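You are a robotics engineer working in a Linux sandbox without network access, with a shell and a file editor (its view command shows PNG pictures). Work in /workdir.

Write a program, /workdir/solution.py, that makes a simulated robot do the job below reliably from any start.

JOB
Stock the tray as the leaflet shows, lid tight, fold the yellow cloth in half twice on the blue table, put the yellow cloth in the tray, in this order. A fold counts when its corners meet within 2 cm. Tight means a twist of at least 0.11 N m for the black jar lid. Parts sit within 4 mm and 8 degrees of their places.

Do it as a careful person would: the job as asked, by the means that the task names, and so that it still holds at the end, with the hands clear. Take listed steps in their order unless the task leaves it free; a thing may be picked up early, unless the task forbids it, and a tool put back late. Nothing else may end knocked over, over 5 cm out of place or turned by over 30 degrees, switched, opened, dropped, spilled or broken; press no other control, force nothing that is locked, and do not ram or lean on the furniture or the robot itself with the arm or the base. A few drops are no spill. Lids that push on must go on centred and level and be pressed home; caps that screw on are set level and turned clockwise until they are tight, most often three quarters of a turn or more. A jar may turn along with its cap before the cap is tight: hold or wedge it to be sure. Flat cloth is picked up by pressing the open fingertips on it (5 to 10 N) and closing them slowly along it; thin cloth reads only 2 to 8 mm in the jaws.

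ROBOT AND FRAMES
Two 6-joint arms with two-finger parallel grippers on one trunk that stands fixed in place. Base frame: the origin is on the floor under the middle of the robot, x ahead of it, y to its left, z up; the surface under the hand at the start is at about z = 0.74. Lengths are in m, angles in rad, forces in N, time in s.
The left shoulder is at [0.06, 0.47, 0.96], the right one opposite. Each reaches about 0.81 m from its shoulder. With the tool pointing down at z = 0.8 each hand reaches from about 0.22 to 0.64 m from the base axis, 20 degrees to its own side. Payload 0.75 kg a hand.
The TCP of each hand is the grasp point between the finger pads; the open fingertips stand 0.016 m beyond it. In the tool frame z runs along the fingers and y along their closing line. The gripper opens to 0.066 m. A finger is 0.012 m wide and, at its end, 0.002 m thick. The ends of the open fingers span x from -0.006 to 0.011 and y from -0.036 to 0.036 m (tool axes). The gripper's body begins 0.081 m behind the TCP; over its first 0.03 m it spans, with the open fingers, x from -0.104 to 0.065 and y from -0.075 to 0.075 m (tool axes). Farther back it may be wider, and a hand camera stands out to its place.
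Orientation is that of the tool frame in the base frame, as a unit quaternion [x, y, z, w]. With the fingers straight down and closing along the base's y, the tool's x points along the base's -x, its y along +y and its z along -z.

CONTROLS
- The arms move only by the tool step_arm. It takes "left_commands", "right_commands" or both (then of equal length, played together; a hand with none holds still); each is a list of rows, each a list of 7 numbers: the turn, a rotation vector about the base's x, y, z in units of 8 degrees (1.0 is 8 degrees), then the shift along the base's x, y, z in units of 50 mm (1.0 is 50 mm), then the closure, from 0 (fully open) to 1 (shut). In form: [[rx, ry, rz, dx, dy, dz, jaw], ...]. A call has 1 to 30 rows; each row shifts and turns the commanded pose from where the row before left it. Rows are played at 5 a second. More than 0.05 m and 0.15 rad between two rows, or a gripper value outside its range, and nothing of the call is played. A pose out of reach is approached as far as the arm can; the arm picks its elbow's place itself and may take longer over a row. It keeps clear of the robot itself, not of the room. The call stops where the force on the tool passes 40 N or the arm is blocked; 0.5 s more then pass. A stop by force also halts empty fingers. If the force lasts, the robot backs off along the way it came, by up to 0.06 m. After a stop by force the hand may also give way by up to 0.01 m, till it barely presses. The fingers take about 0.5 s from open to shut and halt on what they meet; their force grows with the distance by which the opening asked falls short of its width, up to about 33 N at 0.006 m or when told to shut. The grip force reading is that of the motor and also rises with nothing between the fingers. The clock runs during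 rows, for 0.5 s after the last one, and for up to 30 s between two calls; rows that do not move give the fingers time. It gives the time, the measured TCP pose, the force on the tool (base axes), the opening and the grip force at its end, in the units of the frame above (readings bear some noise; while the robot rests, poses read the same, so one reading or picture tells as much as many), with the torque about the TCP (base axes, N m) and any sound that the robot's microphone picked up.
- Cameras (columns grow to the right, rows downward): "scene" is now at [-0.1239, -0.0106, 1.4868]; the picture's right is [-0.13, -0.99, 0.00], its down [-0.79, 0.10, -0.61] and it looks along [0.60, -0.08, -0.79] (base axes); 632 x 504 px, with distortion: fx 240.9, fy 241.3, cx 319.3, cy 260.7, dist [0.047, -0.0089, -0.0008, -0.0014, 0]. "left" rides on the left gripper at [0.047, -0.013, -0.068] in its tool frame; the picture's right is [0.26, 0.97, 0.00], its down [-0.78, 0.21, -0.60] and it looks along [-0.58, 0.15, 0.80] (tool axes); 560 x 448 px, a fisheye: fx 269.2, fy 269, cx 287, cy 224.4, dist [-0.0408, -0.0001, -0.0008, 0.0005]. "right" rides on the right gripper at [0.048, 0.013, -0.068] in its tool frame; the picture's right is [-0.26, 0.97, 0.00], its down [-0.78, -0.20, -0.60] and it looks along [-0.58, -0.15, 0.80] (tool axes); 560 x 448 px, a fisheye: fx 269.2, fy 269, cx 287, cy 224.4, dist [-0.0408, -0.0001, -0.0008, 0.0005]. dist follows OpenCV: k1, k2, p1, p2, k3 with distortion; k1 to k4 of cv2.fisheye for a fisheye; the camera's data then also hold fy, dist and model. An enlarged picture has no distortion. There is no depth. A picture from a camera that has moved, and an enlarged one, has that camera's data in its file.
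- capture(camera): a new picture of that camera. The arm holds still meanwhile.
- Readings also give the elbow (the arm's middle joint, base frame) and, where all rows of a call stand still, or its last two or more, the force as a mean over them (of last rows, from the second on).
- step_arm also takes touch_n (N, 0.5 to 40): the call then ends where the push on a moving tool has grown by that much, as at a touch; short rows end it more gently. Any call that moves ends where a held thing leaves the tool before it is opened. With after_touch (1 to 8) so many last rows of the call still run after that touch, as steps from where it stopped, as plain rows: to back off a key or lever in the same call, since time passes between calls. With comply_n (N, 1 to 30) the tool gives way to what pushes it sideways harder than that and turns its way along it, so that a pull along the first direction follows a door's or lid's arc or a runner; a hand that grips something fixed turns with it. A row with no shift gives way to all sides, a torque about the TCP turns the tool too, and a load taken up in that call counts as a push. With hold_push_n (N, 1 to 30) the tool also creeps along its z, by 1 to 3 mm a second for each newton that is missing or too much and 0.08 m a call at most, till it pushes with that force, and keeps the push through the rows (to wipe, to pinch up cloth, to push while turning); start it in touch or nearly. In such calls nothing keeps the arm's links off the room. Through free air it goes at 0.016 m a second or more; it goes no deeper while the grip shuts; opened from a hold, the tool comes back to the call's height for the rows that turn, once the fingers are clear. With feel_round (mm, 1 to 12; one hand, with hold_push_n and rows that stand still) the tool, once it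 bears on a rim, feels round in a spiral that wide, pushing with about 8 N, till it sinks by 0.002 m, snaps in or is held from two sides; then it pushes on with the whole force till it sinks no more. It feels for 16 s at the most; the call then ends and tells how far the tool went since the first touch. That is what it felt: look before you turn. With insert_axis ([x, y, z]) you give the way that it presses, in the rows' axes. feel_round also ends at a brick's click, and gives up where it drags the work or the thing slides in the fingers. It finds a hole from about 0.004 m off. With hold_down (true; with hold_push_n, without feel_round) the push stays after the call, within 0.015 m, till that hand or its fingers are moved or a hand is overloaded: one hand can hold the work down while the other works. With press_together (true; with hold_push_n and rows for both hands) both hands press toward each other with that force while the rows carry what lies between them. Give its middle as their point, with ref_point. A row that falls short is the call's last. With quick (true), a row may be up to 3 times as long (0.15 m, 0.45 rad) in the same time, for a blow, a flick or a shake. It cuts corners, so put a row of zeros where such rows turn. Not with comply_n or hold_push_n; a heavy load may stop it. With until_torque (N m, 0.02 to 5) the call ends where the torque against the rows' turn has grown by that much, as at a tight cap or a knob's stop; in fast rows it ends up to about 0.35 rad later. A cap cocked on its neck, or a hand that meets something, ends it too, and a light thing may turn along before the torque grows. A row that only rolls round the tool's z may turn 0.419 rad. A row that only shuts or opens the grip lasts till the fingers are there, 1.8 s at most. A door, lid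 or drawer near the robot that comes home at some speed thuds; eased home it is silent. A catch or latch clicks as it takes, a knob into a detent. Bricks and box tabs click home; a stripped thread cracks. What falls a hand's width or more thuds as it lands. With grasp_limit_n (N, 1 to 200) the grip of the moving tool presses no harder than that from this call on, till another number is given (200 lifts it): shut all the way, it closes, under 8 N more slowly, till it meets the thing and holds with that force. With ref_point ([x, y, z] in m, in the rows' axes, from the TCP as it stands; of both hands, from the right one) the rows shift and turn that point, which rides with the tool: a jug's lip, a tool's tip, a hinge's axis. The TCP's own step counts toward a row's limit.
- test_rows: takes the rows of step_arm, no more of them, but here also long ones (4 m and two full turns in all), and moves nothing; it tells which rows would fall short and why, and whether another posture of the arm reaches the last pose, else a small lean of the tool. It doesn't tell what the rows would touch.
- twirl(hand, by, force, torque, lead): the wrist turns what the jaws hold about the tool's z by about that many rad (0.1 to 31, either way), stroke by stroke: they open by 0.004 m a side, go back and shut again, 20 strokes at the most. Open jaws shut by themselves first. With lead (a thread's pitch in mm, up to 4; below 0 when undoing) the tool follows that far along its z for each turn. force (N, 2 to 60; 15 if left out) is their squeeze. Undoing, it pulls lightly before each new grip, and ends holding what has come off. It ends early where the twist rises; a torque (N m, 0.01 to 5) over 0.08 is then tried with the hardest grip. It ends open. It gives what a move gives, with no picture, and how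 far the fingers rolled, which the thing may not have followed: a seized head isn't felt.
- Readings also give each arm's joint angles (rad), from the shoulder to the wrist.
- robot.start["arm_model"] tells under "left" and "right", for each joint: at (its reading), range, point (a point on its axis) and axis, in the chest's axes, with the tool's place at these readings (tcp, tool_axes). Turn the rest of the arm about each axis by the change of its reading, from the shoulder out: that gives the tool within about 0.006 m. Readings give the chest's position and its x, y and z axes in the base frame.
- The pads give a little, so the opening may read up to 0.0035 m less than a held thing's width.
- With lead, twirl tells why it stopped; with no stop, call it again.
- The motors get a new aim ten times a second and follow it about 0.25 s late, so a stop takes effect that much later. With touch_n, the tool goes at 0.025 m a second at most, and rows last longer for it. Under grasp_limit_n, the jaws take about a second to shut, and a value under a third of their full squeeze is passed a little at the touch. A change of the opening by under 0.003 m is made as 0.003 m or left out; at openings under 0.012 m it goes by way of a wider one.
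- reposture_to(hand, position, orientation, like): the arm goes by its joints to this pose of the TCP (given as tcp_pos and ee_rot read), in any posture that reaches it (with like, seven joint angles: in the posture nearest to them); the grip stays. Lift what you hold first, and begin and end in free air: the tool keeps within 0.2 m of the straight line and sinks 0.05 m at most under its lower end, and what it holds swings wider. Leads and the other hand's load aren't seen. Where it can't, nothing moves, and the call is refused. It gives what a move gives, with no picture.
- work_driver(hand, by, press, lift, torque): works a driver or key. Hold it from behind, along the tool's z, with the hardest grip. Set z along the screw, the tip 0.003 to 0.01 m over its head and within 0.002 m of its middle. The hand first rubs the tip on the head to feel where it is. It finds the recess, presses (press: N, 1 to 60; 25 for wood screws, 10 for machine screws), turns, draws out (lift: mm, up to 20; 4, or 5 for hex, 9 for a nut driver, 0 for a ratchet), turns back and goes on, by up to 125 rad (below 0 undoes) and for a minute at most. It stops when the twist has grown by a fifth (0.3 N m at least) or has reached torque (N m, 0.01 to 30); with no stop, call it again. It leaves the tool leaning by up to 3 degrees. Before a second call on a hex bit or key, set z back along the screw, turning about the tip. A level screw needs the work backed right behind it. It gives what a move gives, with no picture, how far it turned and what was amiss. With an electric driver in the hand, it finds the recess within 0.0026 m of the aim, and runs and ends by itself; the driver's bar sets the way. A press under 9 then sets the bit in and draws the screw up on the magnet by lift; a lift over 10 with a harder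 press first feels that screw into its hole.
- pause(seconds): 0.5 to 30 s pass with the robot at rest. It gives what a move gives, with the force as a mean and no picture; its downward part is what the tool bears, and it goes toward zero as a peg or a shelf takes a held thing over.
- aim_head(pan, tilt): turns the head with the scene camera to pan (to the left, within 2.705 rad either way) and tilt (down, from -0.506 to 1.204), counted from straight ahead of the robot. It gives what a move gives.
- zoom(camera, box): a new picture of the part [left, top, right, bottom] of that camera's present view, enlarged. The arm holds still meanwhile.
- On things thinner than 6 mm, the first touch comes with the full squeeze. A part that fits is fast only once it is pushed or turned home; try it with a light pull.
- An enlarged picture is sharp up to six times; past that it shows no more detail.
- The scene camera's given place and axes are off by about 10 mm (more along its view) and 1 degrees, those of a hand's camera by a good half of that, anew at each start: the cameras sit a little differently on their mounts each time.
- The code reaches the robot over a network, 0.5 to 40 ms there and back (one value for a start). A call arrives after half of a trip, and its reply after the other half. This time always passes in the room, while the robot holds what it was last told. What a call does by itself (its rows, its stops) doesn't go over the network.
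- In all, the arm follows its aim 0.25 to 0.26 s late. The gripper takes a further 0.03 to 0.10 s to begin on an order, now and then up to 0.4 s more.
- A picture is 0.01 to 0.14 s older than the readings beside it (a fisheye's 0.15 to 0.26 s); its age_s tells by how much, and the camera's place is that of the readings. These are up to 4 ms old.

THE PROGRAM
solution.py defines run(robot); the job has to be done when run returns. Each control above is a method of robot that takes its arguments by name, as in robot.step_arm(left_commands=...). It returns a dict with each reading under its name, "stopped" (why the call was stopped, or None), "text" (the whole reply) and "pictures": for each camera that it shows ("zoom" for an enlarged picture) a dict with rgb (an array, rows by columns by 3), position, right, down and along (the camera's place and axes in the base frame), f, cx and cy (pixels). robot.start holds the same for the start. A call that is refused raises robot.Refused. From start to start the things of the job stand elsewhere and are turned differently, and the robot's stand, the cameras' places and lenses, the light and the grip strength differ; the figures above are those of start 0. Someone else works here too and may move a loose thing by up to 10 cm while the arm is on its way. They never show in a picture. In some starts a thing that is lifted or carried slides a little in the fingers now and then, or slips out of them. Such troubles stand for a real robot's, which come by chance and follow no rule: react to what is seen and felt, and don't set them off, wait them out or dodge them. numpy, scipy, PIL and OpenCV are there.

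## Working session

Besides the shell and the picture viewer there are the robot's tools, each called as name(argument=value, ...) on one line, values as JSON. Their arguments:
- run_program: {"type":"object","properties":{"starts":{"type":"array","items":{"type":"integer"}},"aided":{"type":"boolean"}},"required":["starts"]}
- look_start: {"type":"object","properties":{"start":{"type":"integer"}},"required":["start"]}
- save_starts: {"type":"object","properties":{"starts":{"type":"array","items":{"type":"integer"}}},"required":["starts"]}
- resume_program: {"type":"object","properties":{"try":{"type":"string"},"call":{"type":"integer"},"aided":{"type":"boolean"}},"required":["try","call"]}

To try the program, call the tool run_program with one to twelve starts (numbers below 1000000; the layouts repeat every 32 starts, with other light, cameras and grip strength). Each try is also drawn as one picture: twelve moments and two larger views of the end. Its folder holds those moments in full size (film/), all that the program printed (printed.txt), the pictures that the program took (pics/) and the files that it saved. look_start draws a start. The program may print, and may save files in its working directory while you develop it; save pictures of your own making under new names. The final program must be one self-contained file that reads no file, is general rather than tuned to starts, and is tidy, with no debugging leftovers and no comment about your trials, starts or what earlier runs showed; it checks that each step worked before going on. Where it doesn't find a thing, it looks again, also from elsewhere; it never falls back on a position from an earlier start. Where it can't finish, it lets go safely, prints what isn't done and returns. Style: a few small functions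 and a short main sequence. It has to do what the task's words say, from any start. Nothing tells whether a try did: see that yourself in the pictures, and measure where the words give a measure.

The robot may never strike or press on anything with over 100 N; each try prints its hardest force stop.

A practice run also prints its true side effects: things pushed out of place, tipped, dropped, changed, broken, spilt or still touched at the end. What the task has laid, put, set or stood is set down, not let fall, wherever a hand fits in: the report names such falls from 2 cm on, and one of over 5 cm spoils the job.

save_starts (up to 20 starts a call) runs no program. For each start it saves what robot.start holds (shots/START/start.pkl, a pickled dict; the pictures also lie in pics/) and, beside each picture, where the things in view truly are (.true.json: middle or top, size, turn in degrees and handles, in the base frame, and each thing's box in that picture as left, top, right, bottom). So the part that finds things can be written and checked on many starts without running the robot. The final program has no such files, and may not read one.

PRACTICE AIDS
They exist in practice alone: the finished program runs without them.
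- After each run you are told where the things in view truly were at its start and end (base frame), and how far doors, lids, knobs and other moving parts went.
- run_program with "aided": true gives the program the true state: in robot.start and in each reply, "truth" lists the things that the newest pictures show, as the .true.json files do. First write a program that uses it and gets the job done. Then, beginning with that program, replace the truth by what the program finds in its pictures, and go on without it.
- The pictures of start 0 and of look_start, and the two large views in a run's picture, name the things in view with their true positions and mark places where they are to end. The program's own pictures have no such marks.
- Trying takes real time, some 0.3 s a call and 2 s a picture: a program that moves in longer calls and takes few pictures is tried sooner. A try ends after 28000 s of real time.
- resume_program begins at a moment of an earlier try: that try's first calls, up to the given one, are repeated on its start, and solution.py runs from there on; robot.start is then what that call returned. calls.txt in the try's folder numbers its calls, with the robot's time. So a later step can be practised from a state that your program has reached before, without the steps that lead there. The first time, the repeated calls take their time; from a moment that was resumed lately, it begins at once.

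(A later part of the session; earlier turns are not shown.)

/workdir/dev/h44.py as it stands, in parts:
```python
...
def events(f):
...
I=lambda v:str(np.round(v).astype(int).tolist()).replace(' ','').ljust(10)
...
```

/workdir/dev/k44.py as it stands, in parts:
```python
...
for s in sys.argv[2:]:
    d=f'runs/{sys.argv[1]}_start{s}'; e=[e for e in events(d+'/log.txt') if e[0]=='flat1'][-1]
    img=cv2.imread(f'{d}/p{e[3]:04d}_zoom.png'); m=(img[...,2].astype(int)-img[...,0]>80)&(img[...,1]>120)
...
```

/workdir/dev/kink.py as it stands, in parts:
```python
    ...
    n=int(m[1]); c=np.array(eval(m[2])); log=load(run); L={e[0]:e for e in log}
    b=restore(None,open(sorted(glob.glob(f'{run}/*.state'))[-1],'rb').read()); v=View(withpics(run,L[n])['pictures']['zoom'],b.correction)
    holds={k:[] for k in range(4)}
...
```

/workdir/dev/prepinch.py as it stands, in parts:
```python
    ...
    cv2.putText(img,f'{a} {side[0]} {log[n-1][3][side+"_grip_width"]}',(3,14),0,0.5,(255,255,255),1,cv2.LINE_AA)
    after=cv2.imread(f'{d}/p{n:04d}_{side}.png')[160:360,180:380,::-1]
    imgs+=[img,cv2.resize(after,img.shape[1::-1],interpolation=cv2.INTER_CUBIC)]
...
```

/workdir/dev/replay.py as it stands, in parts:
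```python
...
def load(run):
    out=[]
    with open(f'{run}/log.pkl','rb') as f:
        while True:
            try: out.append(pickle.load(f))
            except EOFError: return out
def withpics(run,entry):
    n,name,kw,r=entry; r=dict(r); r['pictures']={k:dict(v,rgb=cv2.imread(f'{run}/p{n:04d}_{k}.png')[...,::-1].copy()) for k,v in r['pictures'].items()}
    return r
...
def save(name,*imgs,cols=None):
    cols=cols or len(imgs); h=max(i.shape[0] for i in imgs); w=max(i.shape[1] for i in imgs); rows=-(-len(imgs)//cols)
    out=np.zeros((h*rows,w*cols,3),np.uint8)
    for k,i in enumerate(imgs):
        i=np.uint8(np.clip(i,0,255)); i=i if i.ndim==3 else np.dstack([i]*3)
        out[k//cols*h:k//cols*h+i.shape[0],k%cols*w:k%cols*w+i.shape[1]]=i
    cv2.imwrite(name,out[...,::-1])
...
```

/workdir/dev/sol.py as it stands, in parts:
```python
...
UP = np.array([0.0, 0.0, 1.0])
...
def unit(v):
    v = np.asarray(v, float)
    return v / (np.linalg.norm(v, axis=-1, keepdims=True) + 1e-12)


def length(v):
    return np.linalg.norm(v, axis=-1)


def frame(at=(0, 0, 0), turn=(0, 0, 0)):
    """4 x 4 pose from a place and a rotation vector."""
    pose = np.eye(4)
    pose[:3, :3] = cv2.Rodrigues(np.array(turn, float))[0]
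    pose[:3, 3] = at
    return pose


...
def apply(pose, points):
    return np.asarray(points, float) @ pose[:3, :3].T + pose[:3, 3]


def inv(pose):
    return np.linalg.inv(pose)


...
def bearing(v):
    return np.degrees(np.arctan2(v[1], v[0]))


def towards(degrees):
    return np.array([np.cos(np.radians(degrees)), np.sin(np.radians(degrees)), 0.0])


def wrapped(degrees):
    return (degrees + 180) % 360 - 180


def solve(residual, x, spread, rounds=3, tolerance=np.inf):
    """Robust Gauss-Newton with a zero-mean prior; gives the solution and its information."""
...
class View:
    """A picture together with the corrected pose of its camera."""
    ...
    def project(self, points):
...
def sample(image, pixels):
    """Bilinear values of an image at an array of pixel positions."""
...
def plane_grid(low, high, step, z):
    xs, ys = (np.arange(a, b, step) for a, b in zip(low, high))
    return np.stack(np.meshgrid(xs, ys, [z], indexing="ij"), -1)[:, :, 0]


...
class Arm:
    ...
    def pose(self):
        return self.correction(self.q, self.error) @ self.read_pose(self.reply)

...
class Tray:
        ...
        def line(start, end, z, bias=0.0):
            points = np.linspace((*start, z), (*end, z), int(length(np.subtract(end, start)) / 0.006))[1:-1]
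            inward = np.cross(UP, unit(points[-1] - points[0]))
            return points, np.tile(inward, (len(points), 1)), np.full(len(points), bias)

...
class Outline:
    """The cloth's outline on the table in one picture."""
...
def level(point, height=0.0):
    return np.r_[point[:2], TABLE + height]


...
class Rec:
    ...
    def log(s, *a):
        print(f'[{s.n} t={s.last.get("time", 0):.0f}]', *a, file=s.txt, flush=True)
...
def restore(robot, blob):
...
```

View /tmp/m.png

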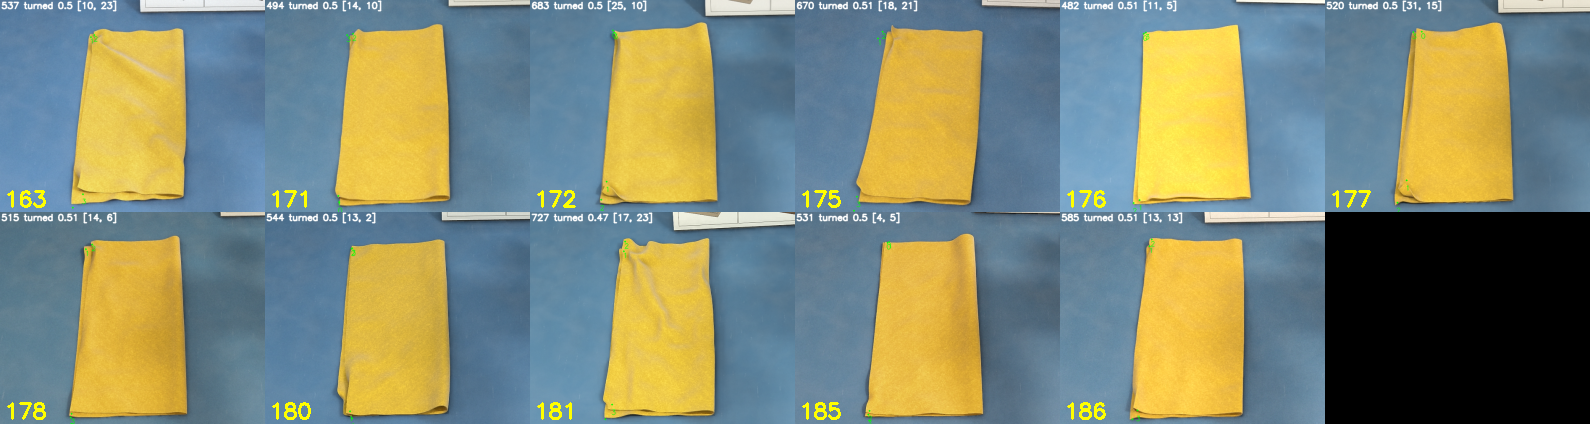

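```bash
cd /workdir; cat > dev/h44c.py <<'E'
from h44 import *
def rot(v,a): a=np.radians(a); return np.c_[v[:,0]*np.cos(a)+v[:,1]*np.sin(a),-v[:,0]*np.sin(a)+v[:,1]*np.cos(a),v[:,2]]
for f in sorted(glob.glob(f'runs/{sys.argv[1]}_start*/log.txt')):
  E=events(f); txt=open(f).read()
  for i,e in enumerate(E):
    if e[0]!='flat1': continue
    S={}
    for s in E[i+1:]:
        if s[0] in S or s[0]=='flat1': break
        S[s[0]]=s
        if s[0]=='fold1': break
    if 'fold1' not in S: continue
    c=e[1]; o=np.argsort(c[:,0]); near,far=o[:2],o[2:]; near,far=near[np.argsort(-c[near,1])],far[np.argsort(-c[far,1])]
    t=np.array([a[1] for a in S['down'][2]])*1000; yaw=np.degrees(np.arctan2(*(t[0]-t[1])[:2][::-1]))-90
    out=[]
    for name in ('down','closed','risen'):
        d=S[name][1]; t=np.array([a[1] for a in S[name][2]])*1000
        n,fa=rot(d[near]-t,yaw),rot(d[far]-t,yaw); out.append(f'{name} n {I(-n[:,0])} f {I(fa[:,0])} lat {I(n[:,1]-fa[:,1])}')
    g=S['fold1'][1]; g=g[near]-g[far]
    print(f.split('/')[1][9:].ljust(4),*out,'| final',I(g[:,0]),I(g[:,1]),'z',I(c[near,2]-740),I(c[far,2]-740))
E
python3 dev/h44c.py 044; cat dev/smoke_h.py; cat dev/dummy.py
```

```text
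194  down n [154,155]  f [145,148]  lat [-10,-9]   closed n [142,141]  f [132,137]  lat [-12,-10]  risen n [123,125]  f [114,120]  lat [-12,-9]   | final [-1,-2]    [-16,-3]   z [1,7]      [11,13]   
196  down n [143,148]  f [160,147]  lat [-21,-23]  closed n [130,136]  f [148,133]  lat [-26,-20]  risen n [114,118]  f [129,114]  lat [-26,-22]  | final [-2,4]     [-22,-5]   z [1,8]      [5,12]    
206  down n [154,156]  f [149,148]  lat [-11,-18]  closed n [138,142]  f [127,135]  lat [-16,-20]  risen n [120,126]  f [114,116]  lat [-9,-15]   | final [-2,-2]    [-9,-8]    z [17,3]     [1,11]    
27   down n [150,153]  f [155,162]  lat [-12,-4]   closed n [135,139]  f [144,149]  lat [-12,-4]   risen n [117,124]  f [131,133]  lat [-10,-2]   | final [6,-2]     [-8,4]     z [1,3]      [6,4]     
28   down n [151,154]  f [158,155]  lat [-5,0]     closed n [141,142]  f [142,141]  lat [-8,-2]    risen n [125,127]  f [125,126]  lat [-6,-1]    | final [5,2]      [-8,0]     z [13,10]    [1,8]     
29   down n [152,158]  f [154,146]  lat [-6,-24]   closed n [139,145]  f [140,134]  lat [-9,-21]   risen n [121,130]  f [126,115]  lat [-4,-21]   | final [7,-10]    [-4,-17]   z [19,1]     [1,1]     
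30   down n [153,160]  f [154,148]  lat [-10,-4]   closed n [140,147]  f [128,135]  lat [-19,-10]  risen n [122,132]  f [115,119]  lat [-10,-6]   | final [-8,-2]    [-16,-6]   z [7,6]      [1,11]    
31   down n [157,134]  f [147,146]  lat [5,11]     closed n [144,119]  f [134,134]  lat [6,12]     risen n [127,103]  f [122,118]  lat [1,9]      | final [-6,20]    [-1,15]    z [4,19]     [5,11]    
from dummy import *
def fake_pinch(bench,arm,pick,most=1):
    if pick.cost==np.inf: print('   NO PICK',arm.side); return False
    bench.travel(arm,arm.within_reach(pick.pose@frame((0,0,-0.09)))); arm.move(pick.pose); arm.grip(0); arm.rise(0.008); return True
sol.pinch=fake_pinch; sol.snap=sol.state=sol.draw=lambda *a:None; sol.Arm.look=lambda *a:None; sol.cloth_truth=lambda *a:None; sol.VARIANT['high']=1
sol.trace=lambda *a: print('     ',*a) if a[0] in('ridge',) else None
for run in ('039_start67','039_start69','039_start87','039_start82','040_start118'):
    b=bench_of(run); b.heap=b.heap[:0]; print(run,b.desk[:3,3],b.spot(0,0)); b.look=lambda *a:type('V',(),{'rgb':0})
    def mk(*a): o=box(*a); o.view=b.look(); return o
    Y1,Y2=aside(b,0.06,0.2),aside(b,0.0,0.125)
    sol.see_cloth=lambda bench,layers=1: mk(b.spot(0.185,Y1),SIDE,SIDE,1) if layers==1 else mk(b.spot(0.115,Y1),0.16,SIDE,2) if layers==2 else mk(b.spot(0.115,Y2),0.16,0.16,4)
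    sol.Outline=lambda bench,view,near,r,layers: mk(b.spot(0.185,Y1),SIDE,SIDE,1) if layers==1 else mk(b.spot(0.185,Y2),SIDE,0.16,2)
    pinch_all(b,sol.free_edge(b,box(b.spot(0.22,0.22),SIDE,SIDE,1)))
    o=sol.lay_flat(b); summary(b,'flat'); o=sol.hang_fold(b,o,1); summary(b,'fold1')
    o=sol.turn_strip(b,o); summary(b,'turn')
    o=sol.hang_fold(b,o,2); summary(b,'fold2')
    sol.stow(b,o); summary(b,'stow')
"""kinematic stand-in for smoke tests of the motion code"""
import sys; sys.path.insert(0,'/workdir/dev')
from replay import *
class Dummy:
    class Refused(Exception): pass
    def __init__(s): s.log=[]
    def attach(s,b): s.b=b; s.cmd={a:a.chain(a.q)[0] for a in b.arms}; s.reply={**b.left.reply,**{k:v for k,v in b.right.reply.items() if k.startswith('right')}}; s.off={a:inv(a.chain(a.q)[0])@a.read_pose(a.reply) for a in b.arms}
    def step_arm(s,left_commands=None,right_commands=None,**kw):
        r=dict(s.reply); r['stopped']=None
        for a,rows in zip(s.b.arms,(left_commands,right_commands)):
            if rows is None: continue
            assert 0<len(rows)<=30
            q=np.array(r[a.side+'_joint angles'])[JOINTS]
            for row in rows:
                assert length(np.array(row[3:6]))<=1.001 and length(np.array(row[:3]))*8<=8.6, row
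                s.cmd[a]=nudged(s.cmd[a],np.r_[np.array(row[3:6])*0.05,np.radians(8)*np.array(row[:3])])
                e=a.error; a.error=0*e; q,ok=a.joints_for(s.cmd[a],q); a.error=e
                s.log.append((a.side,a.pose_at(q),q,ok))
            p=a.chain(q)[0]@s.off[a]; full=np.zeros(7); full[JOINTS]=q
            r[a.side+'_joint angles']=full; r[a.side+'_tcp_pos']=p[:3,3]; r[a.side+'_ee_rot']=Rotation.from_matrix(p[:3,:3]).as_quat(); r[a.side+'_grip_width']=max(OPEN*(1-rows[-1][6]),0.003)
        s.reply=r; return r
def bench_of(run,name='cloth'):
    d=Dummy(); b=restore(d,open(sorted(glob.glob(f'/workdir/runs/{run}/*_{name}.state'))[0],'rb').read()); d.attach(b); return b
def box(centre,dx,dy,layers):
    o=Outline.__new__(Outline); c=np.array([(1,1),(-1,1),(-1,-1),(1,-1),(1,1)])*[dx/2,dy/2]+centre[:2]
    p=np.concatenate([np.linspace(a,b,int(length(b-a)*1000),endpoint=False) for a,b in zip(c,c[1:])])
    o.points=np.c_[p,np.full(len(p),TABLE+THICK*layers)]; o.free=np.ones(len(p),bool); o.layers=layers; o.centre=o.points.mean(0); o.share=dx*dy/SIDE**2; return o
def summary(b,label):
    log=b.robot.log; things=b.obstacles()
    for side,a in zip(('left','right'),b.arms):
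        l=[x for x in log if x[0]==side]
        if l: print(f'   {label} {side} rows {len(l)} ik {all(x[3] for x in l)} stretch {max(a.stretch(x[1]) for x in l):.3f} limits {min(min((x[2]-a.limits[:,0]).min(),(a.limits[:,1]-x[2]).min()) for x in l):.2f} q4 {min(x[2][4] for x in l):.2f} clear {min(clearance(x[1],0.03,things) for x in l):.3f} at {min(l,key=lambda x:clearance(x[1],0.03,things))[1][:3,3].round(3)}')
    b.robot.log=[]
if __name__=='__main__':
    def fake_pinch(bench,arm,pick,most=1):
        if pick.cost==np.inf: print('   NO PICK',arm.side); return False
        bench.travel(arm,arm.within_reach(pick.pose@frame((0,0,-0.09)))); arm.move(pick.pose); arm.grip(0); arm.rise(0.008); return True
    sol.pinch=fake_pinch; sol.snap=lambda *a:None; sol.Arm.look=lambda *a:None; sol.cloth_truth=lambda *a:None
    for run in ('039_start67','039_start69','039_start87','039_start82'):
        b=bench_of(run); b.heap=b.heap[:0]; print(run,b.desk[:3,3],b.spot(0,0)); b.look=lambda *a:type('V',(),{'rgb':0})
        def see(bench,layers=1):
            if holding(b.left) and layers==2: return box(between(b)[:3,3]+(0.18,0.006,0),0.2,0.16,2)
            if holding(b.left):
                h=between(b)[:3,3]; see.last=h[:2]-(0.24,0); return box(h-(0.14,0,0),0.2,SIDE/layers,layers)
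            if layers==4: return box(np.r_[0.41,b.spot(0.265,aside(b,0.02,0.13))[1:]],0.16,0.16,4)
            return box(see.last+(0.08,0),0.16,SIDE*2/layers,layers)
        sol.see_cloth=see
        flat=box(b.spot(0.22,0.22),SIDE,SIDE,1); sol.spread=lambda bench:free_edge(bench,flat)
        o=first_fold(b); summary(b,'fold1')
        turn_strip(b,o); summary(b,'turn')
        o=second_fold(b,box(b.spot(0.185,aside(b,0.02,0.13)),SIDE,0.16,2)); print('   tilts',[[round(np.degrees(np.arcsin(x[1][0,2]))) for x in b.robot.log if x[0]==s and x[1][2,3]<0.78 and x[1][0,3]>0.44][-1:] for s in('left','right')]); summary(b,'fold2')
        stow(b,o); summary(b,'stow')
        lid=b.parts[1]; b.track_tray=lambda:None; sol.screw_down=lambda b,lid:print('   stroke',len(stroke(b,b.right,lid)),b.tray.pose[:3,3]) or True
        b.right.grip=lambda *a:0.008
        tighten(b,lid); summary(b,'lid')
```

```bash
cd /workdir; cat > dev/quad.py <<'E'
from replay import *
from h44 import events,I
import re
def outline_at(run,n,layers,b=None):
    b=b or restore(None,open(sorted(glob.glob(f'{run}/*.state'))[-1],'rb').read()); L={e[0]:e for e in load(run)}
    while 'zoom' not in L[n][3]['pictures']: n-=1
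    return b,Outline(b,View(withpics(run,L[n])['pictures']['zoom'],b.correction),layers=layers)
def lines(o):
    (cx,cy),(w,h),a=cv2.minAreaRect(np.float32(o.points[:,:2])); pose=frame((cx,cy,o.centre[2]),np.radians(wrapped(4*a)/4)*UP); out=[]
    for k in range(4):
        f=pose@frame(turn=k*np.pi/2*UP); x,y,_=apply(inv(f),o.points).T; m=(x>0)&(abs(y)<abs(y).max()-0.03)
        A=np.c_[np.ones(m.sum()),y[m]]; p=solve(lambda p:(A@p+x.max()-x[m])/0.001,[0,0],[0.1,1],8,1)[0]
        out.append((apply(f,(x.max()+p[0],0,0)),f[:3,:3]@unit((p[1],1,0))))
    return out
def meet(a,b): return a[0]+a[1]*np.cross(b[0]-a[0],b[1])[2]/np.cross(a[1],b[1])[2]
if __name__=='__main__':
  imgs=[]; name=sys.argv[2]; layers=int(name[-1])
  for run in sorted(glob.glob(f'runs/{sys.argv[1]}_start*')):
    E=events(run+'/log.txt'); N=[e[0] for e in E]
    if name not in N: continue
    i=max(i for i,x in enumerate(N) if x==name); b,o=outline_at(run,E[i][3],layers); t=np.array([a[1] for a in E[i+1][2]]); yaw=bearing(t[0]-t[1])-90
    l=lines(o); c=np.array([meet(l[k],l[(k+1)%4]) for k in range(4)]) # far-left, near-left, near-right, far-right
    print(run[14:].ljust(4),'far,left,near,right angle',[round(wrapped(bearing(x[1])-90-90*k-yaw),1) for k,x in enumerate(l)],'sides',I(1000*length(c-np.roll(c,1,0))).ljust(18),'tip-mid',I(1000*(t-[(c[0]+c[1])/2,(c[2]+c[3])/2])@towards(yaw)),'miss',I(1000*cKDTree(o.points).query(c)[0]))
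    f=frame(level(t.mean(0),0.002*layers),np.radians(yaw)*UP); g=apply(f,plane_grid((-0.19,-0.19),(0.19,0.19),0.001,0)[::-1,::-1]); img=np.uint8(sample(o.view.rgb,o.view.project(g))).copy()
    px=lambda p:tuple(int(round(189-1000*v)) for v in apply(inv(f),p)[1::-1])
    for k in range(4): cv2.line(img,px(c[k]),px(c[k-1]),(255,0,255),1); cv2.circle(img,px(E[i][1][k]/1000),2,(0,255,0),-1)
    for p in t: cv2.circle(img,px(p),2,(255,0,0),-1)
    cv2.putText(img,run[14:],(150,120),0,0.8,(0,0,0),2); imgs.append(img)
  save('/tmp/m.png',*imgs,cols=4)
E
python3 dev/quad.py 044 flat1
```

```text
194  far,left,near,right angle [np.float64(-2.5), np.float64(0.1), np.float64(-0.6), np.float64(0.0)] sides [318,324,317,314]  tip-mid [-3,6]     miss [11,11,5,2]
196  far,left,near,right angle [np.float64(-0.5), np.float64(-0.1), np.float64(0.3), np.float64(1.5)] sides [310,318,319,314]  tip-mid [2,2]      miss [1,14,7,7]
206  far,left,near,right angle [np.float64(0.7), np.float64(0.9), np.float64(0.5), np.float64(0.9)] sides [317,316,317,318]  tip-mid [3,0]      miss [2,12,2,5]
27   far,left,near,right angle [np.float64(0.4), np.float64(0.8), np.float64(1.1), np.float64(0.7)] sides [317,319,317,316]  tip-mid [6,2]      miss [0,12,5,1]
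28   far,left,near,right angle [np.float64(0.1), np.float64(0.1), np.float64(-0.3), np.float64(0.0)] sides [318,317,317,320]  tip-mid [0,0]      miss [1,13,9,0]
29   far,left,near,right angle [np.float64(0.6), np.float64(0.9), np.float64(0.1), np.float64(0.9)] sides [316,316,316,319]  tip-mid [2,0]      miss [3,14,3,15]
30   far,left,near,right angle [np.float64(0.3), np.float64(-0.0), np.float64(-0.2), np.float64(0.2)] sides [316,317,317,321]  tip-mid [1,1]      miss [2,10,4,1]
31   far,left,near,right angle [np.float64(0.9), np.float64(0.3), np.float64(-0.1), np.float64(-0.1)] sides [319,318,317,323]  tip-mid [3,1]      miss [8,3,22,12]
```

View /tmp/m.png

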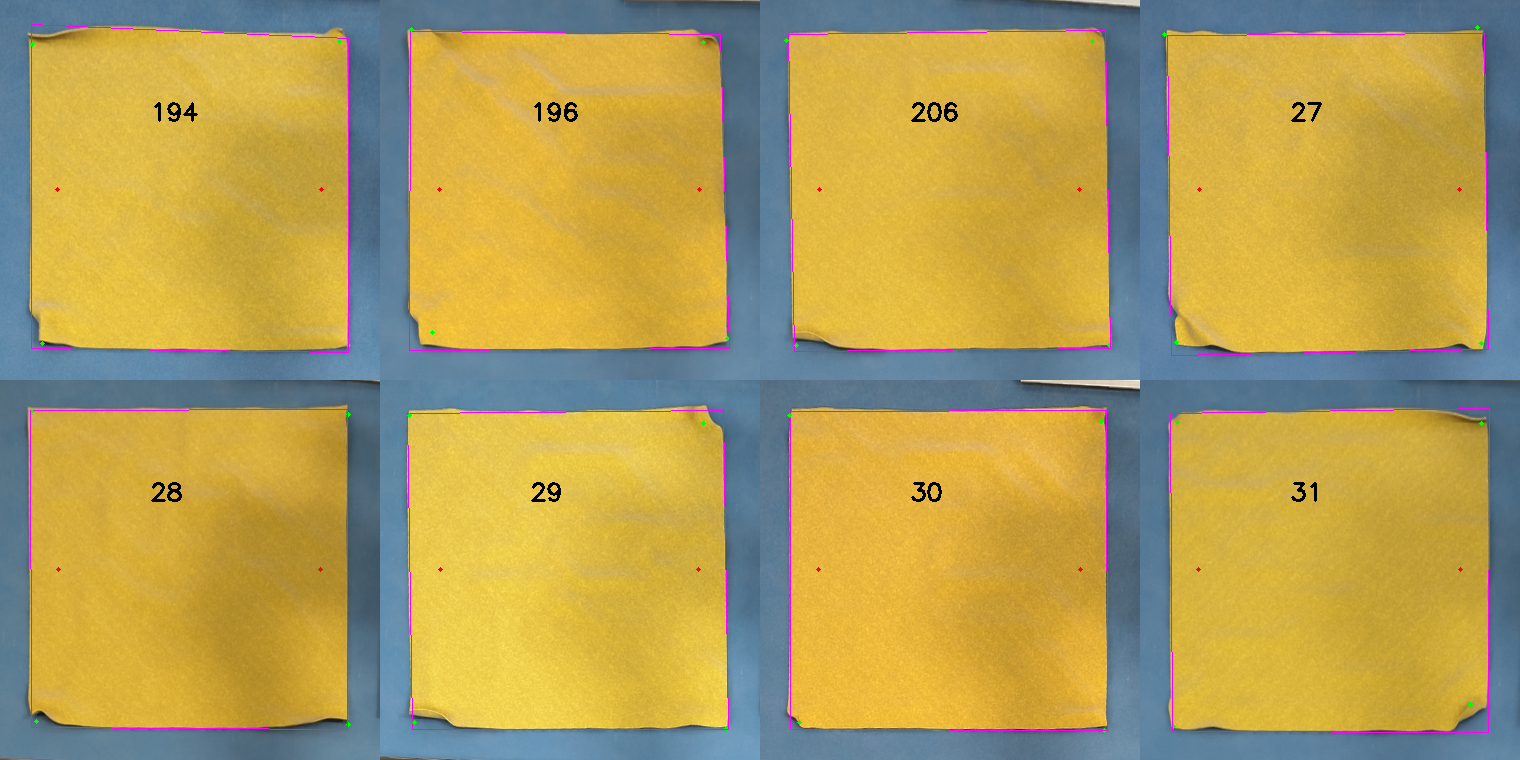

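```bash
cd /workdir; python3 dev/quad.py 044 flat2 | sed 's/np.float64//g'; cp /tmp/m.png /tmp/m1.png; cat > dev/quad2.py <<'E'
from quad import *
imgs=[]
for run in sorted(glob.glob(f'runs/{sys.argv[1]}_start*')):
    E=events(run+'/log.txt')
    for e in [e for e in E if e[0]=='fold2']:
        b,o=outline_at(run,e[3],4); l=lines(o); c=np.array([meet(l[k],l[(k+1)%4]) for k in range(4)]); d=e[1]
        w=max(length((d[a]-d[k])[:2]) for a in range(4) for k in range(a))
        f=frame(level(o.centre,0.008),np.radians(bearing(l[0][1])-90)*UP); g=apply(f,plane_grid((-0.11,-0.11),(0.11,0.11),0.0006,0)[::-1,::-1]); img=np.uint8(sample(o.view.rgb,o.view.project(g))).copy()
        px=lambda p:tuple(int(round(183-v/0.0006)) for v in apply(inv(f),p)[1::-1])
        for k in range(4): cv2.line(img,px(c[k]),px(c[k-1]),(255,0,255),1); cv2.circle(img,px(d[k]/1000),2,(0,255,0),-1)
        p=apply(inv(f),o.points); size=1000*np.array([np.ptp(np.percentile(p[p[:,1]>0.02,0],[3,97])),np.ptp(np.percentile(p[p[:,0]<-0.02,1],[3,97]))])
        print(run[14:].ljust(4),'sides',I(1000*length(c-np.roll(c,1,0))).ljust(18),'size',I(size),'spread',I(np.ptp(d[:,:2],axis=0)),'worst',round(w))
        cv2.putText(img,f'{run[14:]}: {w:.0f}',(120,150),0,0.8,(0,0,0),2); imgs.append(img)
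save('/tmp/m.png',*imgs,cols=4)
E
python3 dev/quad2.py 044
```

```text
194  far,left,near,right angle [(-2.1), (-0.7), (-0.7), (-0.5)] sides [156,322,158,318]  tip-mid [0,4]      miss [6,6,1,1] 
196  far,left,near,right angle [(4.2), (0.1), (-0.3), (0.8)] sides [155,317,159,329]  tip-mid [2,-4]     miss [7,6,1,9] 
200  far,left,near,right angle [(-2.8), (1.2), (0.5), (1.2)] sides [156,326,156,317]  tip-mid [2,5]      miss [0,0,3,1] 
202  far,left,near,right angle [(-1.3), (-0.9), (-3.3), (-1.2)] sides [157,316,156,321]  tip-mid [1,7]      miss [1,1,5,4] 
204  far,left,near,right angle [(1.5), (0.4), (-0.7), (-1.1)] sides [159,315,151,321]  tip-mid [5,3]      miss [3,8,3,1] 
206  far,left,near,right angle [(-1.9), (-0.2), (-1.5), (-0.7)] sides [159,318,156,317]  tip-mid [0,4]      miss [11,4,3,1]
27   far,left,near,right angle [(-3.0), (0.2), (-2.3), (-0.5)] sides [159,321,155,319]  tip-mid [-3,4]     miss [10,1,3,1]
28   far,left,near,right angle [(-11.1), (-2.3), (-1.1), (1.4)] sides [144,338,163,313]  tip-mid [-10,5]    miss [21,5,4,0]
29   far,left,near,right angle [(-0.3), (-1.3), (-1.7), (-1.6)] sides [158,316,156,320]  tip-mid [2,5]      miss [3,11,7,0]
30   far,left,near,right angle [(-1.0), (0.1), (-0.7), (-0.5)] sides [159,318,156,318]  tip-mid [2,4]      miss [10,3,0,1]
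31   far,left,near,right angle [(1.3), (2.5), (3.3), (3.8)] sides [152,327,160,321]  tip-mid [4,-3]     miss [7,8,2,1] 
194  sides [147,228,201,161]  size [196,185]  spread [49,68]    worst 84
196  sides [158,159,178,175]  size [164,174]  spread [27,25]    worst 32
200  sides [156,164,159,167]  size [170,160]  spread [12,16]    worst 17
202  sides [157,223,201,158]  size [162,185]  spread [47,91]    worst 102
204  sides [157,168,157,163]  size [167,157]  spread [10,19]    worst 21
206  sides [157,165,164,166]  size [167,163]  spread [12,11]    worst 13
27   sides [157,159,159,166]  size [174,163]  spread [16,9]     worst 16
28   sides [157,191,162,164]  size [187,162]  spread [24,7]     worst 25
29   sides [154,177,172,160]  size [177,168]  spread [39,21]    worst 40
30   sides [155,166,162,163]  size [167,160]  spread [19,12]    worst 22
31   sides [155,168,183,162]  size [166,178]  spread [19,48]    worst 48
```

View /tmp/m1.png

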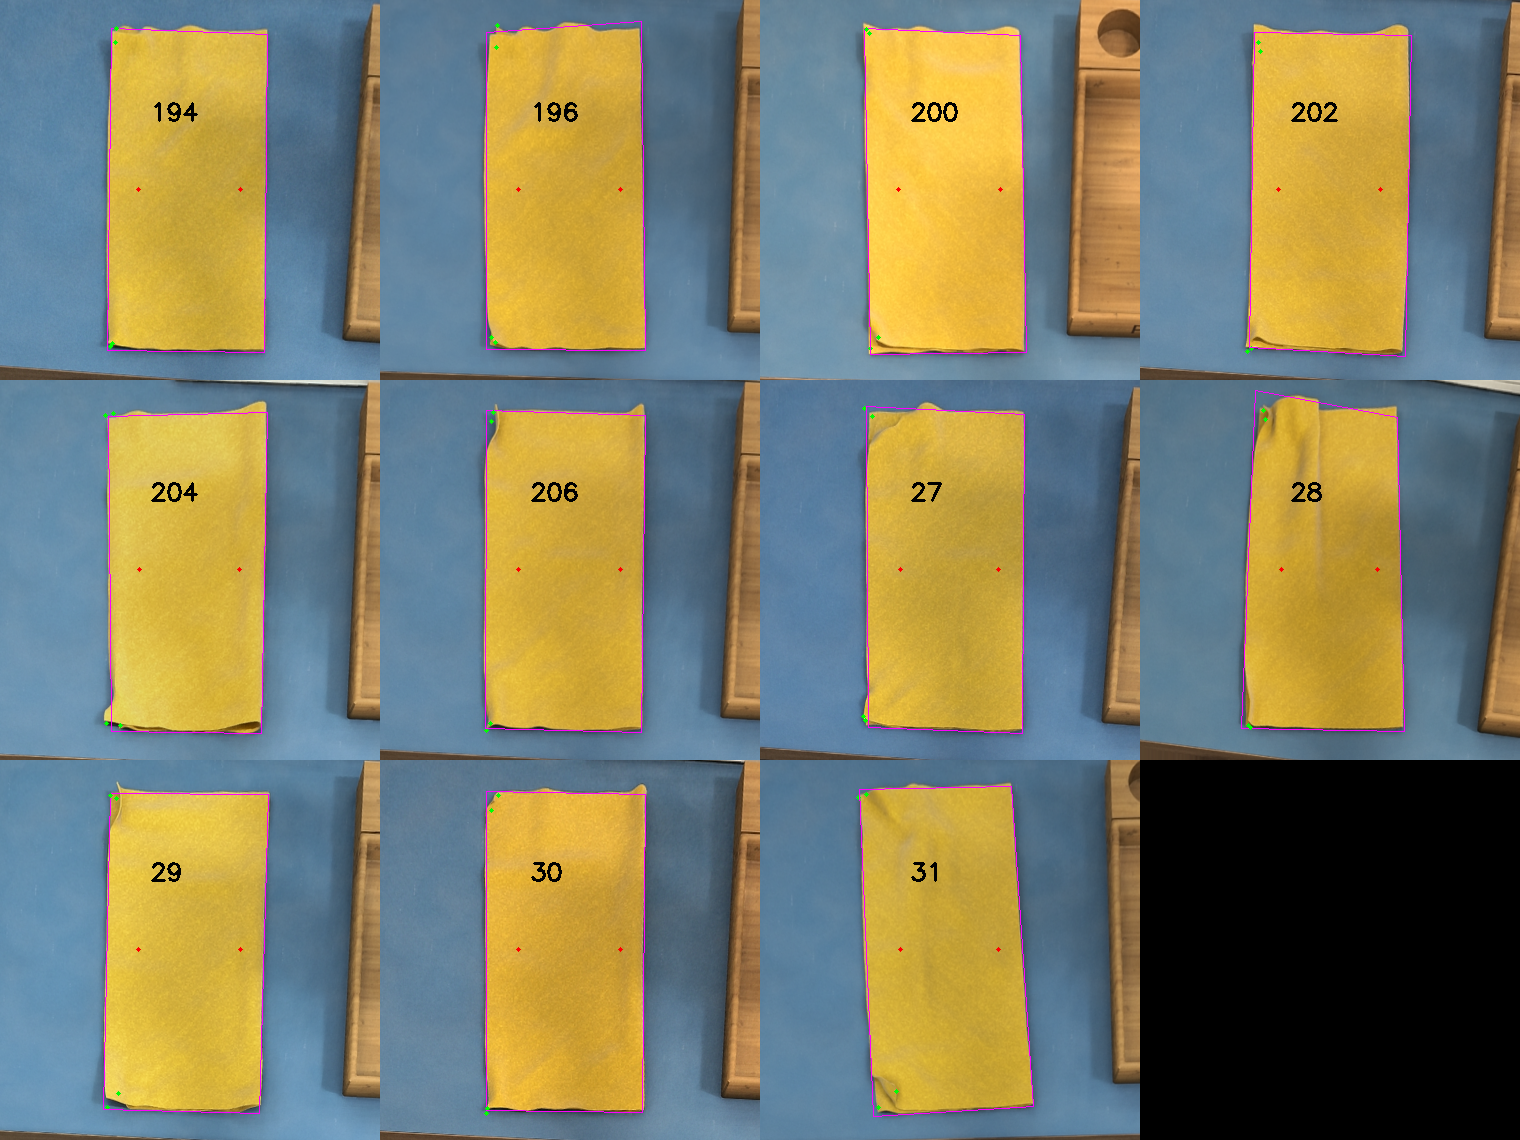

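View /tmp/m.png

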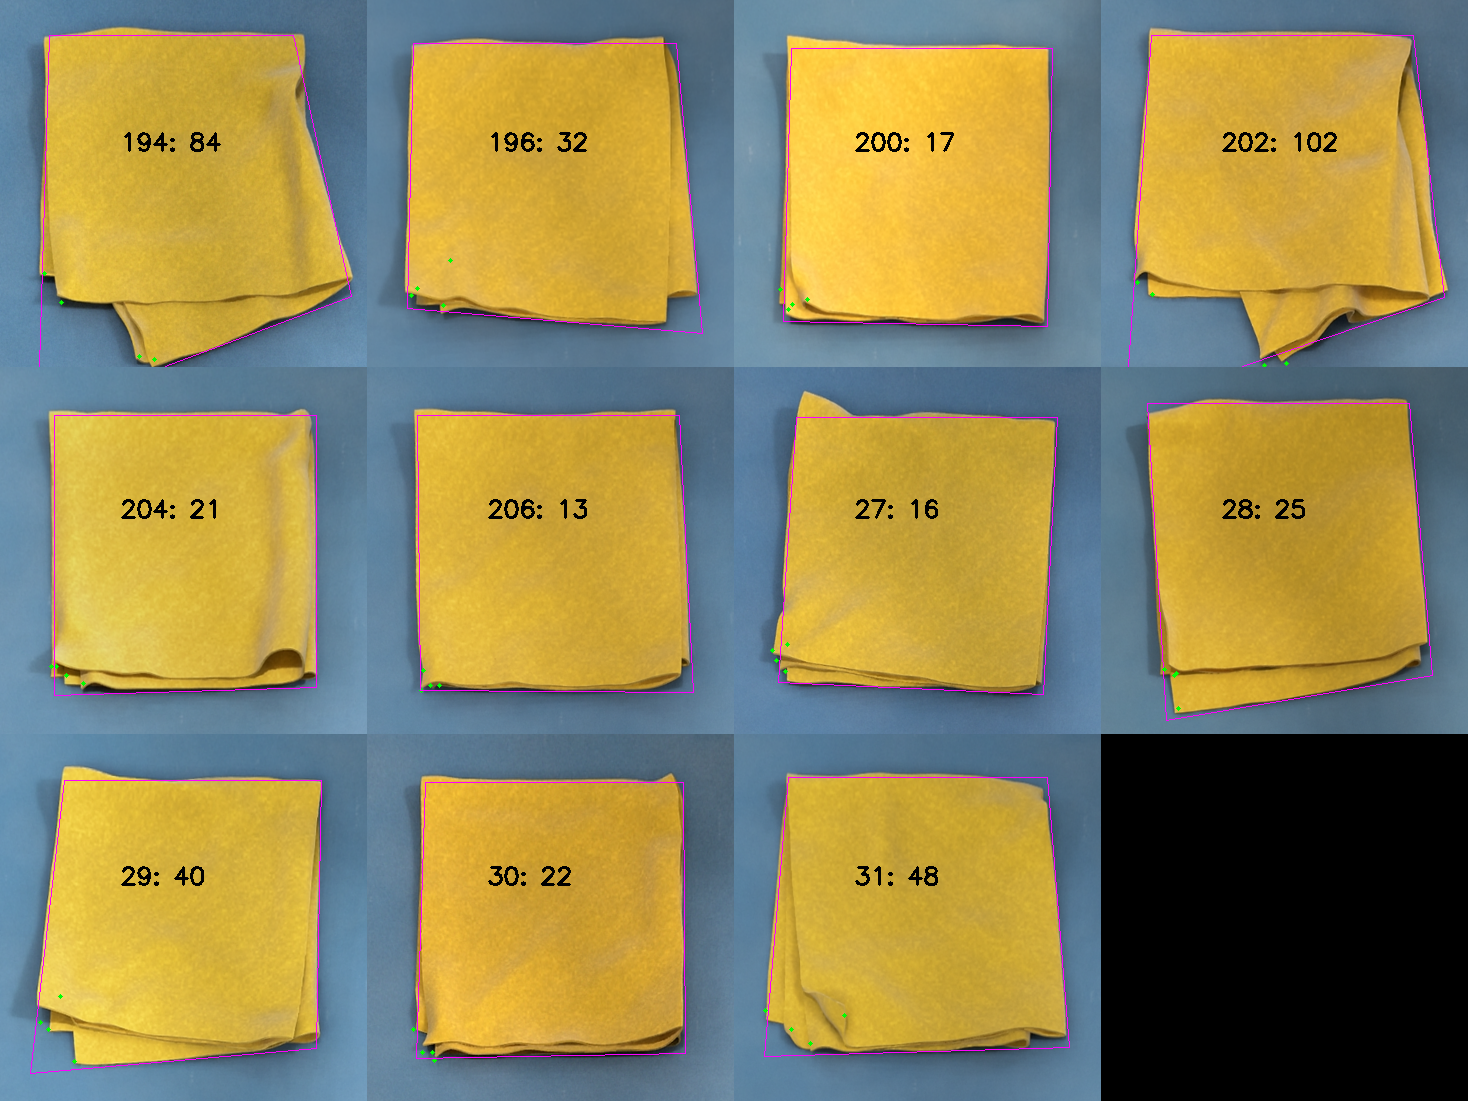

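```bash
cd /workdir; cat > dev/risen.py <<'E'
from replay import *
import re
imgs=[]
for s in sys.argv[2:]:
    d=f'runs/{sys.argv[1]}_start{s}'; T=open(d+'/log.txt').read(); w=re.findall(r'\] closed \[\(([0-9.]+),.*?\(([0-9.]+), ',T)[-1]
    for k,side in enumerate(('left','right')):
        n=int(re.findall(r'\[(\d+) t=\d+\] risen '+side,T)[-1]); i=cv2.imread(f'{d}/p{n:04d}_{side}.png')[...,::-1][110:370,130:440].copy()
        cv2.putText(i,f'{s} {side} {float(w[k])*1000:.1f}',(5,20),0,0.7,(255,0,0),2); imgs.append(i)
save('/tmp/m.png',*imgs,cols=6)
E
python3 dev/risen.py 044 194 196 202 28 29 31 206 27 30 200 204; grep -h "\] closed\|\] bear" runs/044_start{194,196,202,28,29,27,30}/log.txt | cut -c1-170; grep -n grasp_limit src/*.py
```

```text
[193 t=292] bear left [ 0.2  0.7 -2.2 -0.4 -0.9  0.6] [ 3.6 -0.8 15.6]
[193 t=292] bear right [ 2.2  1.4 -1.8  1.  -0.6 -0.3] [ 4.3  3.9 12.4]
[195 t=296] closed [(0.0044, array([-3. ,  1.3,  2.9])), (0.0042, array([4. , 3.4, 1.7]))] stopped in row 9 (right hand): the held thing left the tool; the commanded pose
[226 t=338] bear left [0.3269 0.1694 0.7404] [-2.3 -2.3 -3.6] [ 1.8 -1.8  8.4]
[226 t=338] bear right [ 0.3619 -0.0582  0.7407] [-3.4  0.7 -3.3] [ 3.4  3.3 12.4]
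[251 t=376] bear left [ 0.9 -0.2 -3.9 -0.2 -0.4  0.5] [ 3.1 -0.9 10.9]
[251 t=376] bear right [ 1.9  4.6 -3.5  1.  -0.7 -0.2] [ 2.3  0.5 11.2]
[253 t=379] closed [(0.0069, array([ 3.7, -2.1,  2.1])), (0.0092, array([2.5, 3.6, 2.1]))] stopped in row 8 (left hand): the held thing left the tool; the commanded pose 
[229 t=361] bear left [ 2.5 -2.6 -3.1 -0.7 -0.8  0.6] [ 4.2 -0.5 15.7]
[229 t=361] bear right [ 0.8 -0.3 -2.8  0.2 -0.7 -0.3] [ 5.1  3.3 13.3]
[231 t=365] closed [(0.0043, array([-2.7,  2.3,  2. ])), (0.0043, array([2.6, 3. , 3.5]))] stopped in row 9 (right hand): the held thing left the tool; the commanded pose
[262 t=407] bear left [0.32   0.1694 0.7401] [ 0.8 -2.4 -3.9] [ 1.5 -0.7  8.3]
[262 t=407] bear right [ 0.3584 -0.0586  0.7398] [-2.8 -0.8 -4.2] [4.3 3.2 8.7]
[286 t=444] bear left [ 1.1 -2.4 -4.  -1.  -0.5  0.2] [ 0.8 -0.2 11.6]
[286 t=444] bear right [ 0.7  1.1 -4.5  0.7 -0.8  0. ] [ 2.1  0.7 10.7]
[288 t=448] closed [(0.007, array([ 1.9, -0.7,  3.3])), (0.0079, array([2.8, 2.6, 3. ]))] stopped in row 8 (left hand): the held thing left the tool; the commanded pose i
[212 t=333] bear left [0.3648 0.1558 0.7413] [-2.1 -1.5 -2.7] [ 1.1 -1.1 14.2]
[212 t=333] bear right [ 0.3951 -0.073   0.7413] [-1.8  1.2 -2.7] [ 4.3  2.4 10.4]
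[236 t=371] bear left [ 1.   0.4 -2.5 -0.5 -0.4  0.4] [ 1.3 -0.6 11. ]
[236 t=371] bear right [ 3.1  3.4 -3.   1.  -1.  -0.1] [ 0.4 -0.3 10. ]
[238 t=379] closed [(0.0087, array([-1.7,  1.5, 11.9])), (0.0038, array([-0.7, -1. , 10.7]))] None
[173 t=268] bear left [-0.2 -1.9 -3.1 -0.6 -0.8 -0.1] [ 3.6  0.3 15.6]
[173 t=268] bear right [-0.6  1.2 -1.9  0.7 -0.5 -0.4] [ 1.2  0.4 12.3]
[175 t=276] closed [(0.0023, array([ 2.2, -0.4, 11.7])), (0.002, array([-1.9, -2.8, 12.5]))] None
[207 t=319] bear left [0.327  0.1712 0.7389] [-2.   1.7 -5.1] [ 1.2 -0.2 12.6]
[207 t=319] bear right [ 0.3651 -0.0584  0.7406] [-3.9  2.1 -3.4] [ 1.   0.7 11. ]
[231 t=356] bear left [ 0.2 -2.1 -4.7 -0.9 -0.7  0.3] [ 1.5  0.4 11.4]
[231 t=356] bear right [ 2.5  1.4 -4.   0.5 -0.5 -0.5] [2.1 0.1 8.7]
[233 t=366] closed [(0.0037, array([-2.9,  2.3,  9.3])), (0.0078, array([ 2.2,  1.2, 11.6]))] None
[195 t=316] bear left [ 2.6 -4.2 -2.4 -0.6 -1.2  0.1] [ 2.9 -1.  15.3]
[195 t=316] bear right [-0.6  1.7 -1.2  0.3 -0.4 -0.6] [ 5.9  5.  12.6]
[197 t=325] closed [(0.0023, array([ 3.4, -3.1, 12.8])), (0.0021, array([-1.7, -0.6, 11.9]))] None
[228 t=368] bear left [0.3273 0.1704 0.7402] [-3.7 -0.6 -3.8] [ 1.4 -0.2 15.6]
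[228 t=368] bear right [ 0.3674 -0.0575  0.7416] [-3.6  1.5 -2.4] [-0.2 -2.  10.5]
[252 t=404] bear left [ 1.4 -1.8 -3.4 -0.6 -0.6  0.2] [ 2.   0.2 10.6]
[252 t=404] bear right [ 3.7  3.6 -2.8  1.  -0.6 -0.7] [ 0.1 -1.1  9.3]
[254 t=414] closed [(0.0035, array([-3.8,  3.2, 11.5])), (0.0064, array([ 1.4,  2.7, 11.6]))] None
[220 t=338] bear left [ 4.9 -3.  -1.9 -1.2 -1.4  0.8] [ 4.1 -1.8 13.9]
[220 t=338] bear right [ 1.6  0.5 -2.   0.7 -0.7 -0.4] [ 5.3  3.7 12.6]
[222 t=347] closed [(0.002, array([-3.5,  1.5, 10.9])), (0.002, array([-0.3, -0.8, 11.3]))] None
[253 t=390] bear left [0.3274 0.1689 0.7406] [-0.6 -2.6 -3.4] [ 2.  -1.1  9.6]
[253 t=390] bear right [ 0.363  -0.0563  0.741 ] [-1.6  2.8 -3. ] [2.  1.7 4.7]
[275 t=426] bear left [ 1.3 -5.2 -3.  -0.9 -0.9  0.3] [ 2.1 -0.5  8.1]
[275 t=426] bear right [ 1.5  3.1 -3.3  0.4 -0.9 -0.4] [1.8 0.8 9.5]
[277 t=436] closed [(0.0039, array([-1.3,  0.7, 11.1])), (0.0039, array([-1.5, -1. , 10.9]))] None
[199 t=304] bear left [ 1.  -2.  -3.1 -0.8 -0.6  0.1] [ 1.1  1.2 14.5]
[199 t=304] bear right [ 0.5  0.2 -0.7  0.6 -0.5 -0.3] [ 4.3  3.4 12.2]
[201 t=313] closed [(0.0021, array([ 1.5, -1.2, 10.7])), (0.0019, array([ 1.2,  0.8, 11.1]))] None
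[232 t=357] bear left [0.33   0.1742 0.7394] [-3.   0.2 -4.6] [-0.7  1.8 10.6]
[232 t=357] bear right [ 0.3723 -0.0515  0.7422] [-0.6  4.5 -1.8] [3.1 2.7 8.4]
[256 t=395] bear left [ 2.3 -2.8 -3.9 -0.8 -0.9  0.5] [ 2.  -0.2 10.9]
[256 t=395] bear right [ 2.   2.6 -2.4  1.1 -0.7 -0.3] [ 1.5 -0.6 12. ]
[258 t=404] closed [(0.0033, array([ 1.8, -3.1, 11.3])), (0.004, array([ 0.1,  0.2, 12.1]))] None
```

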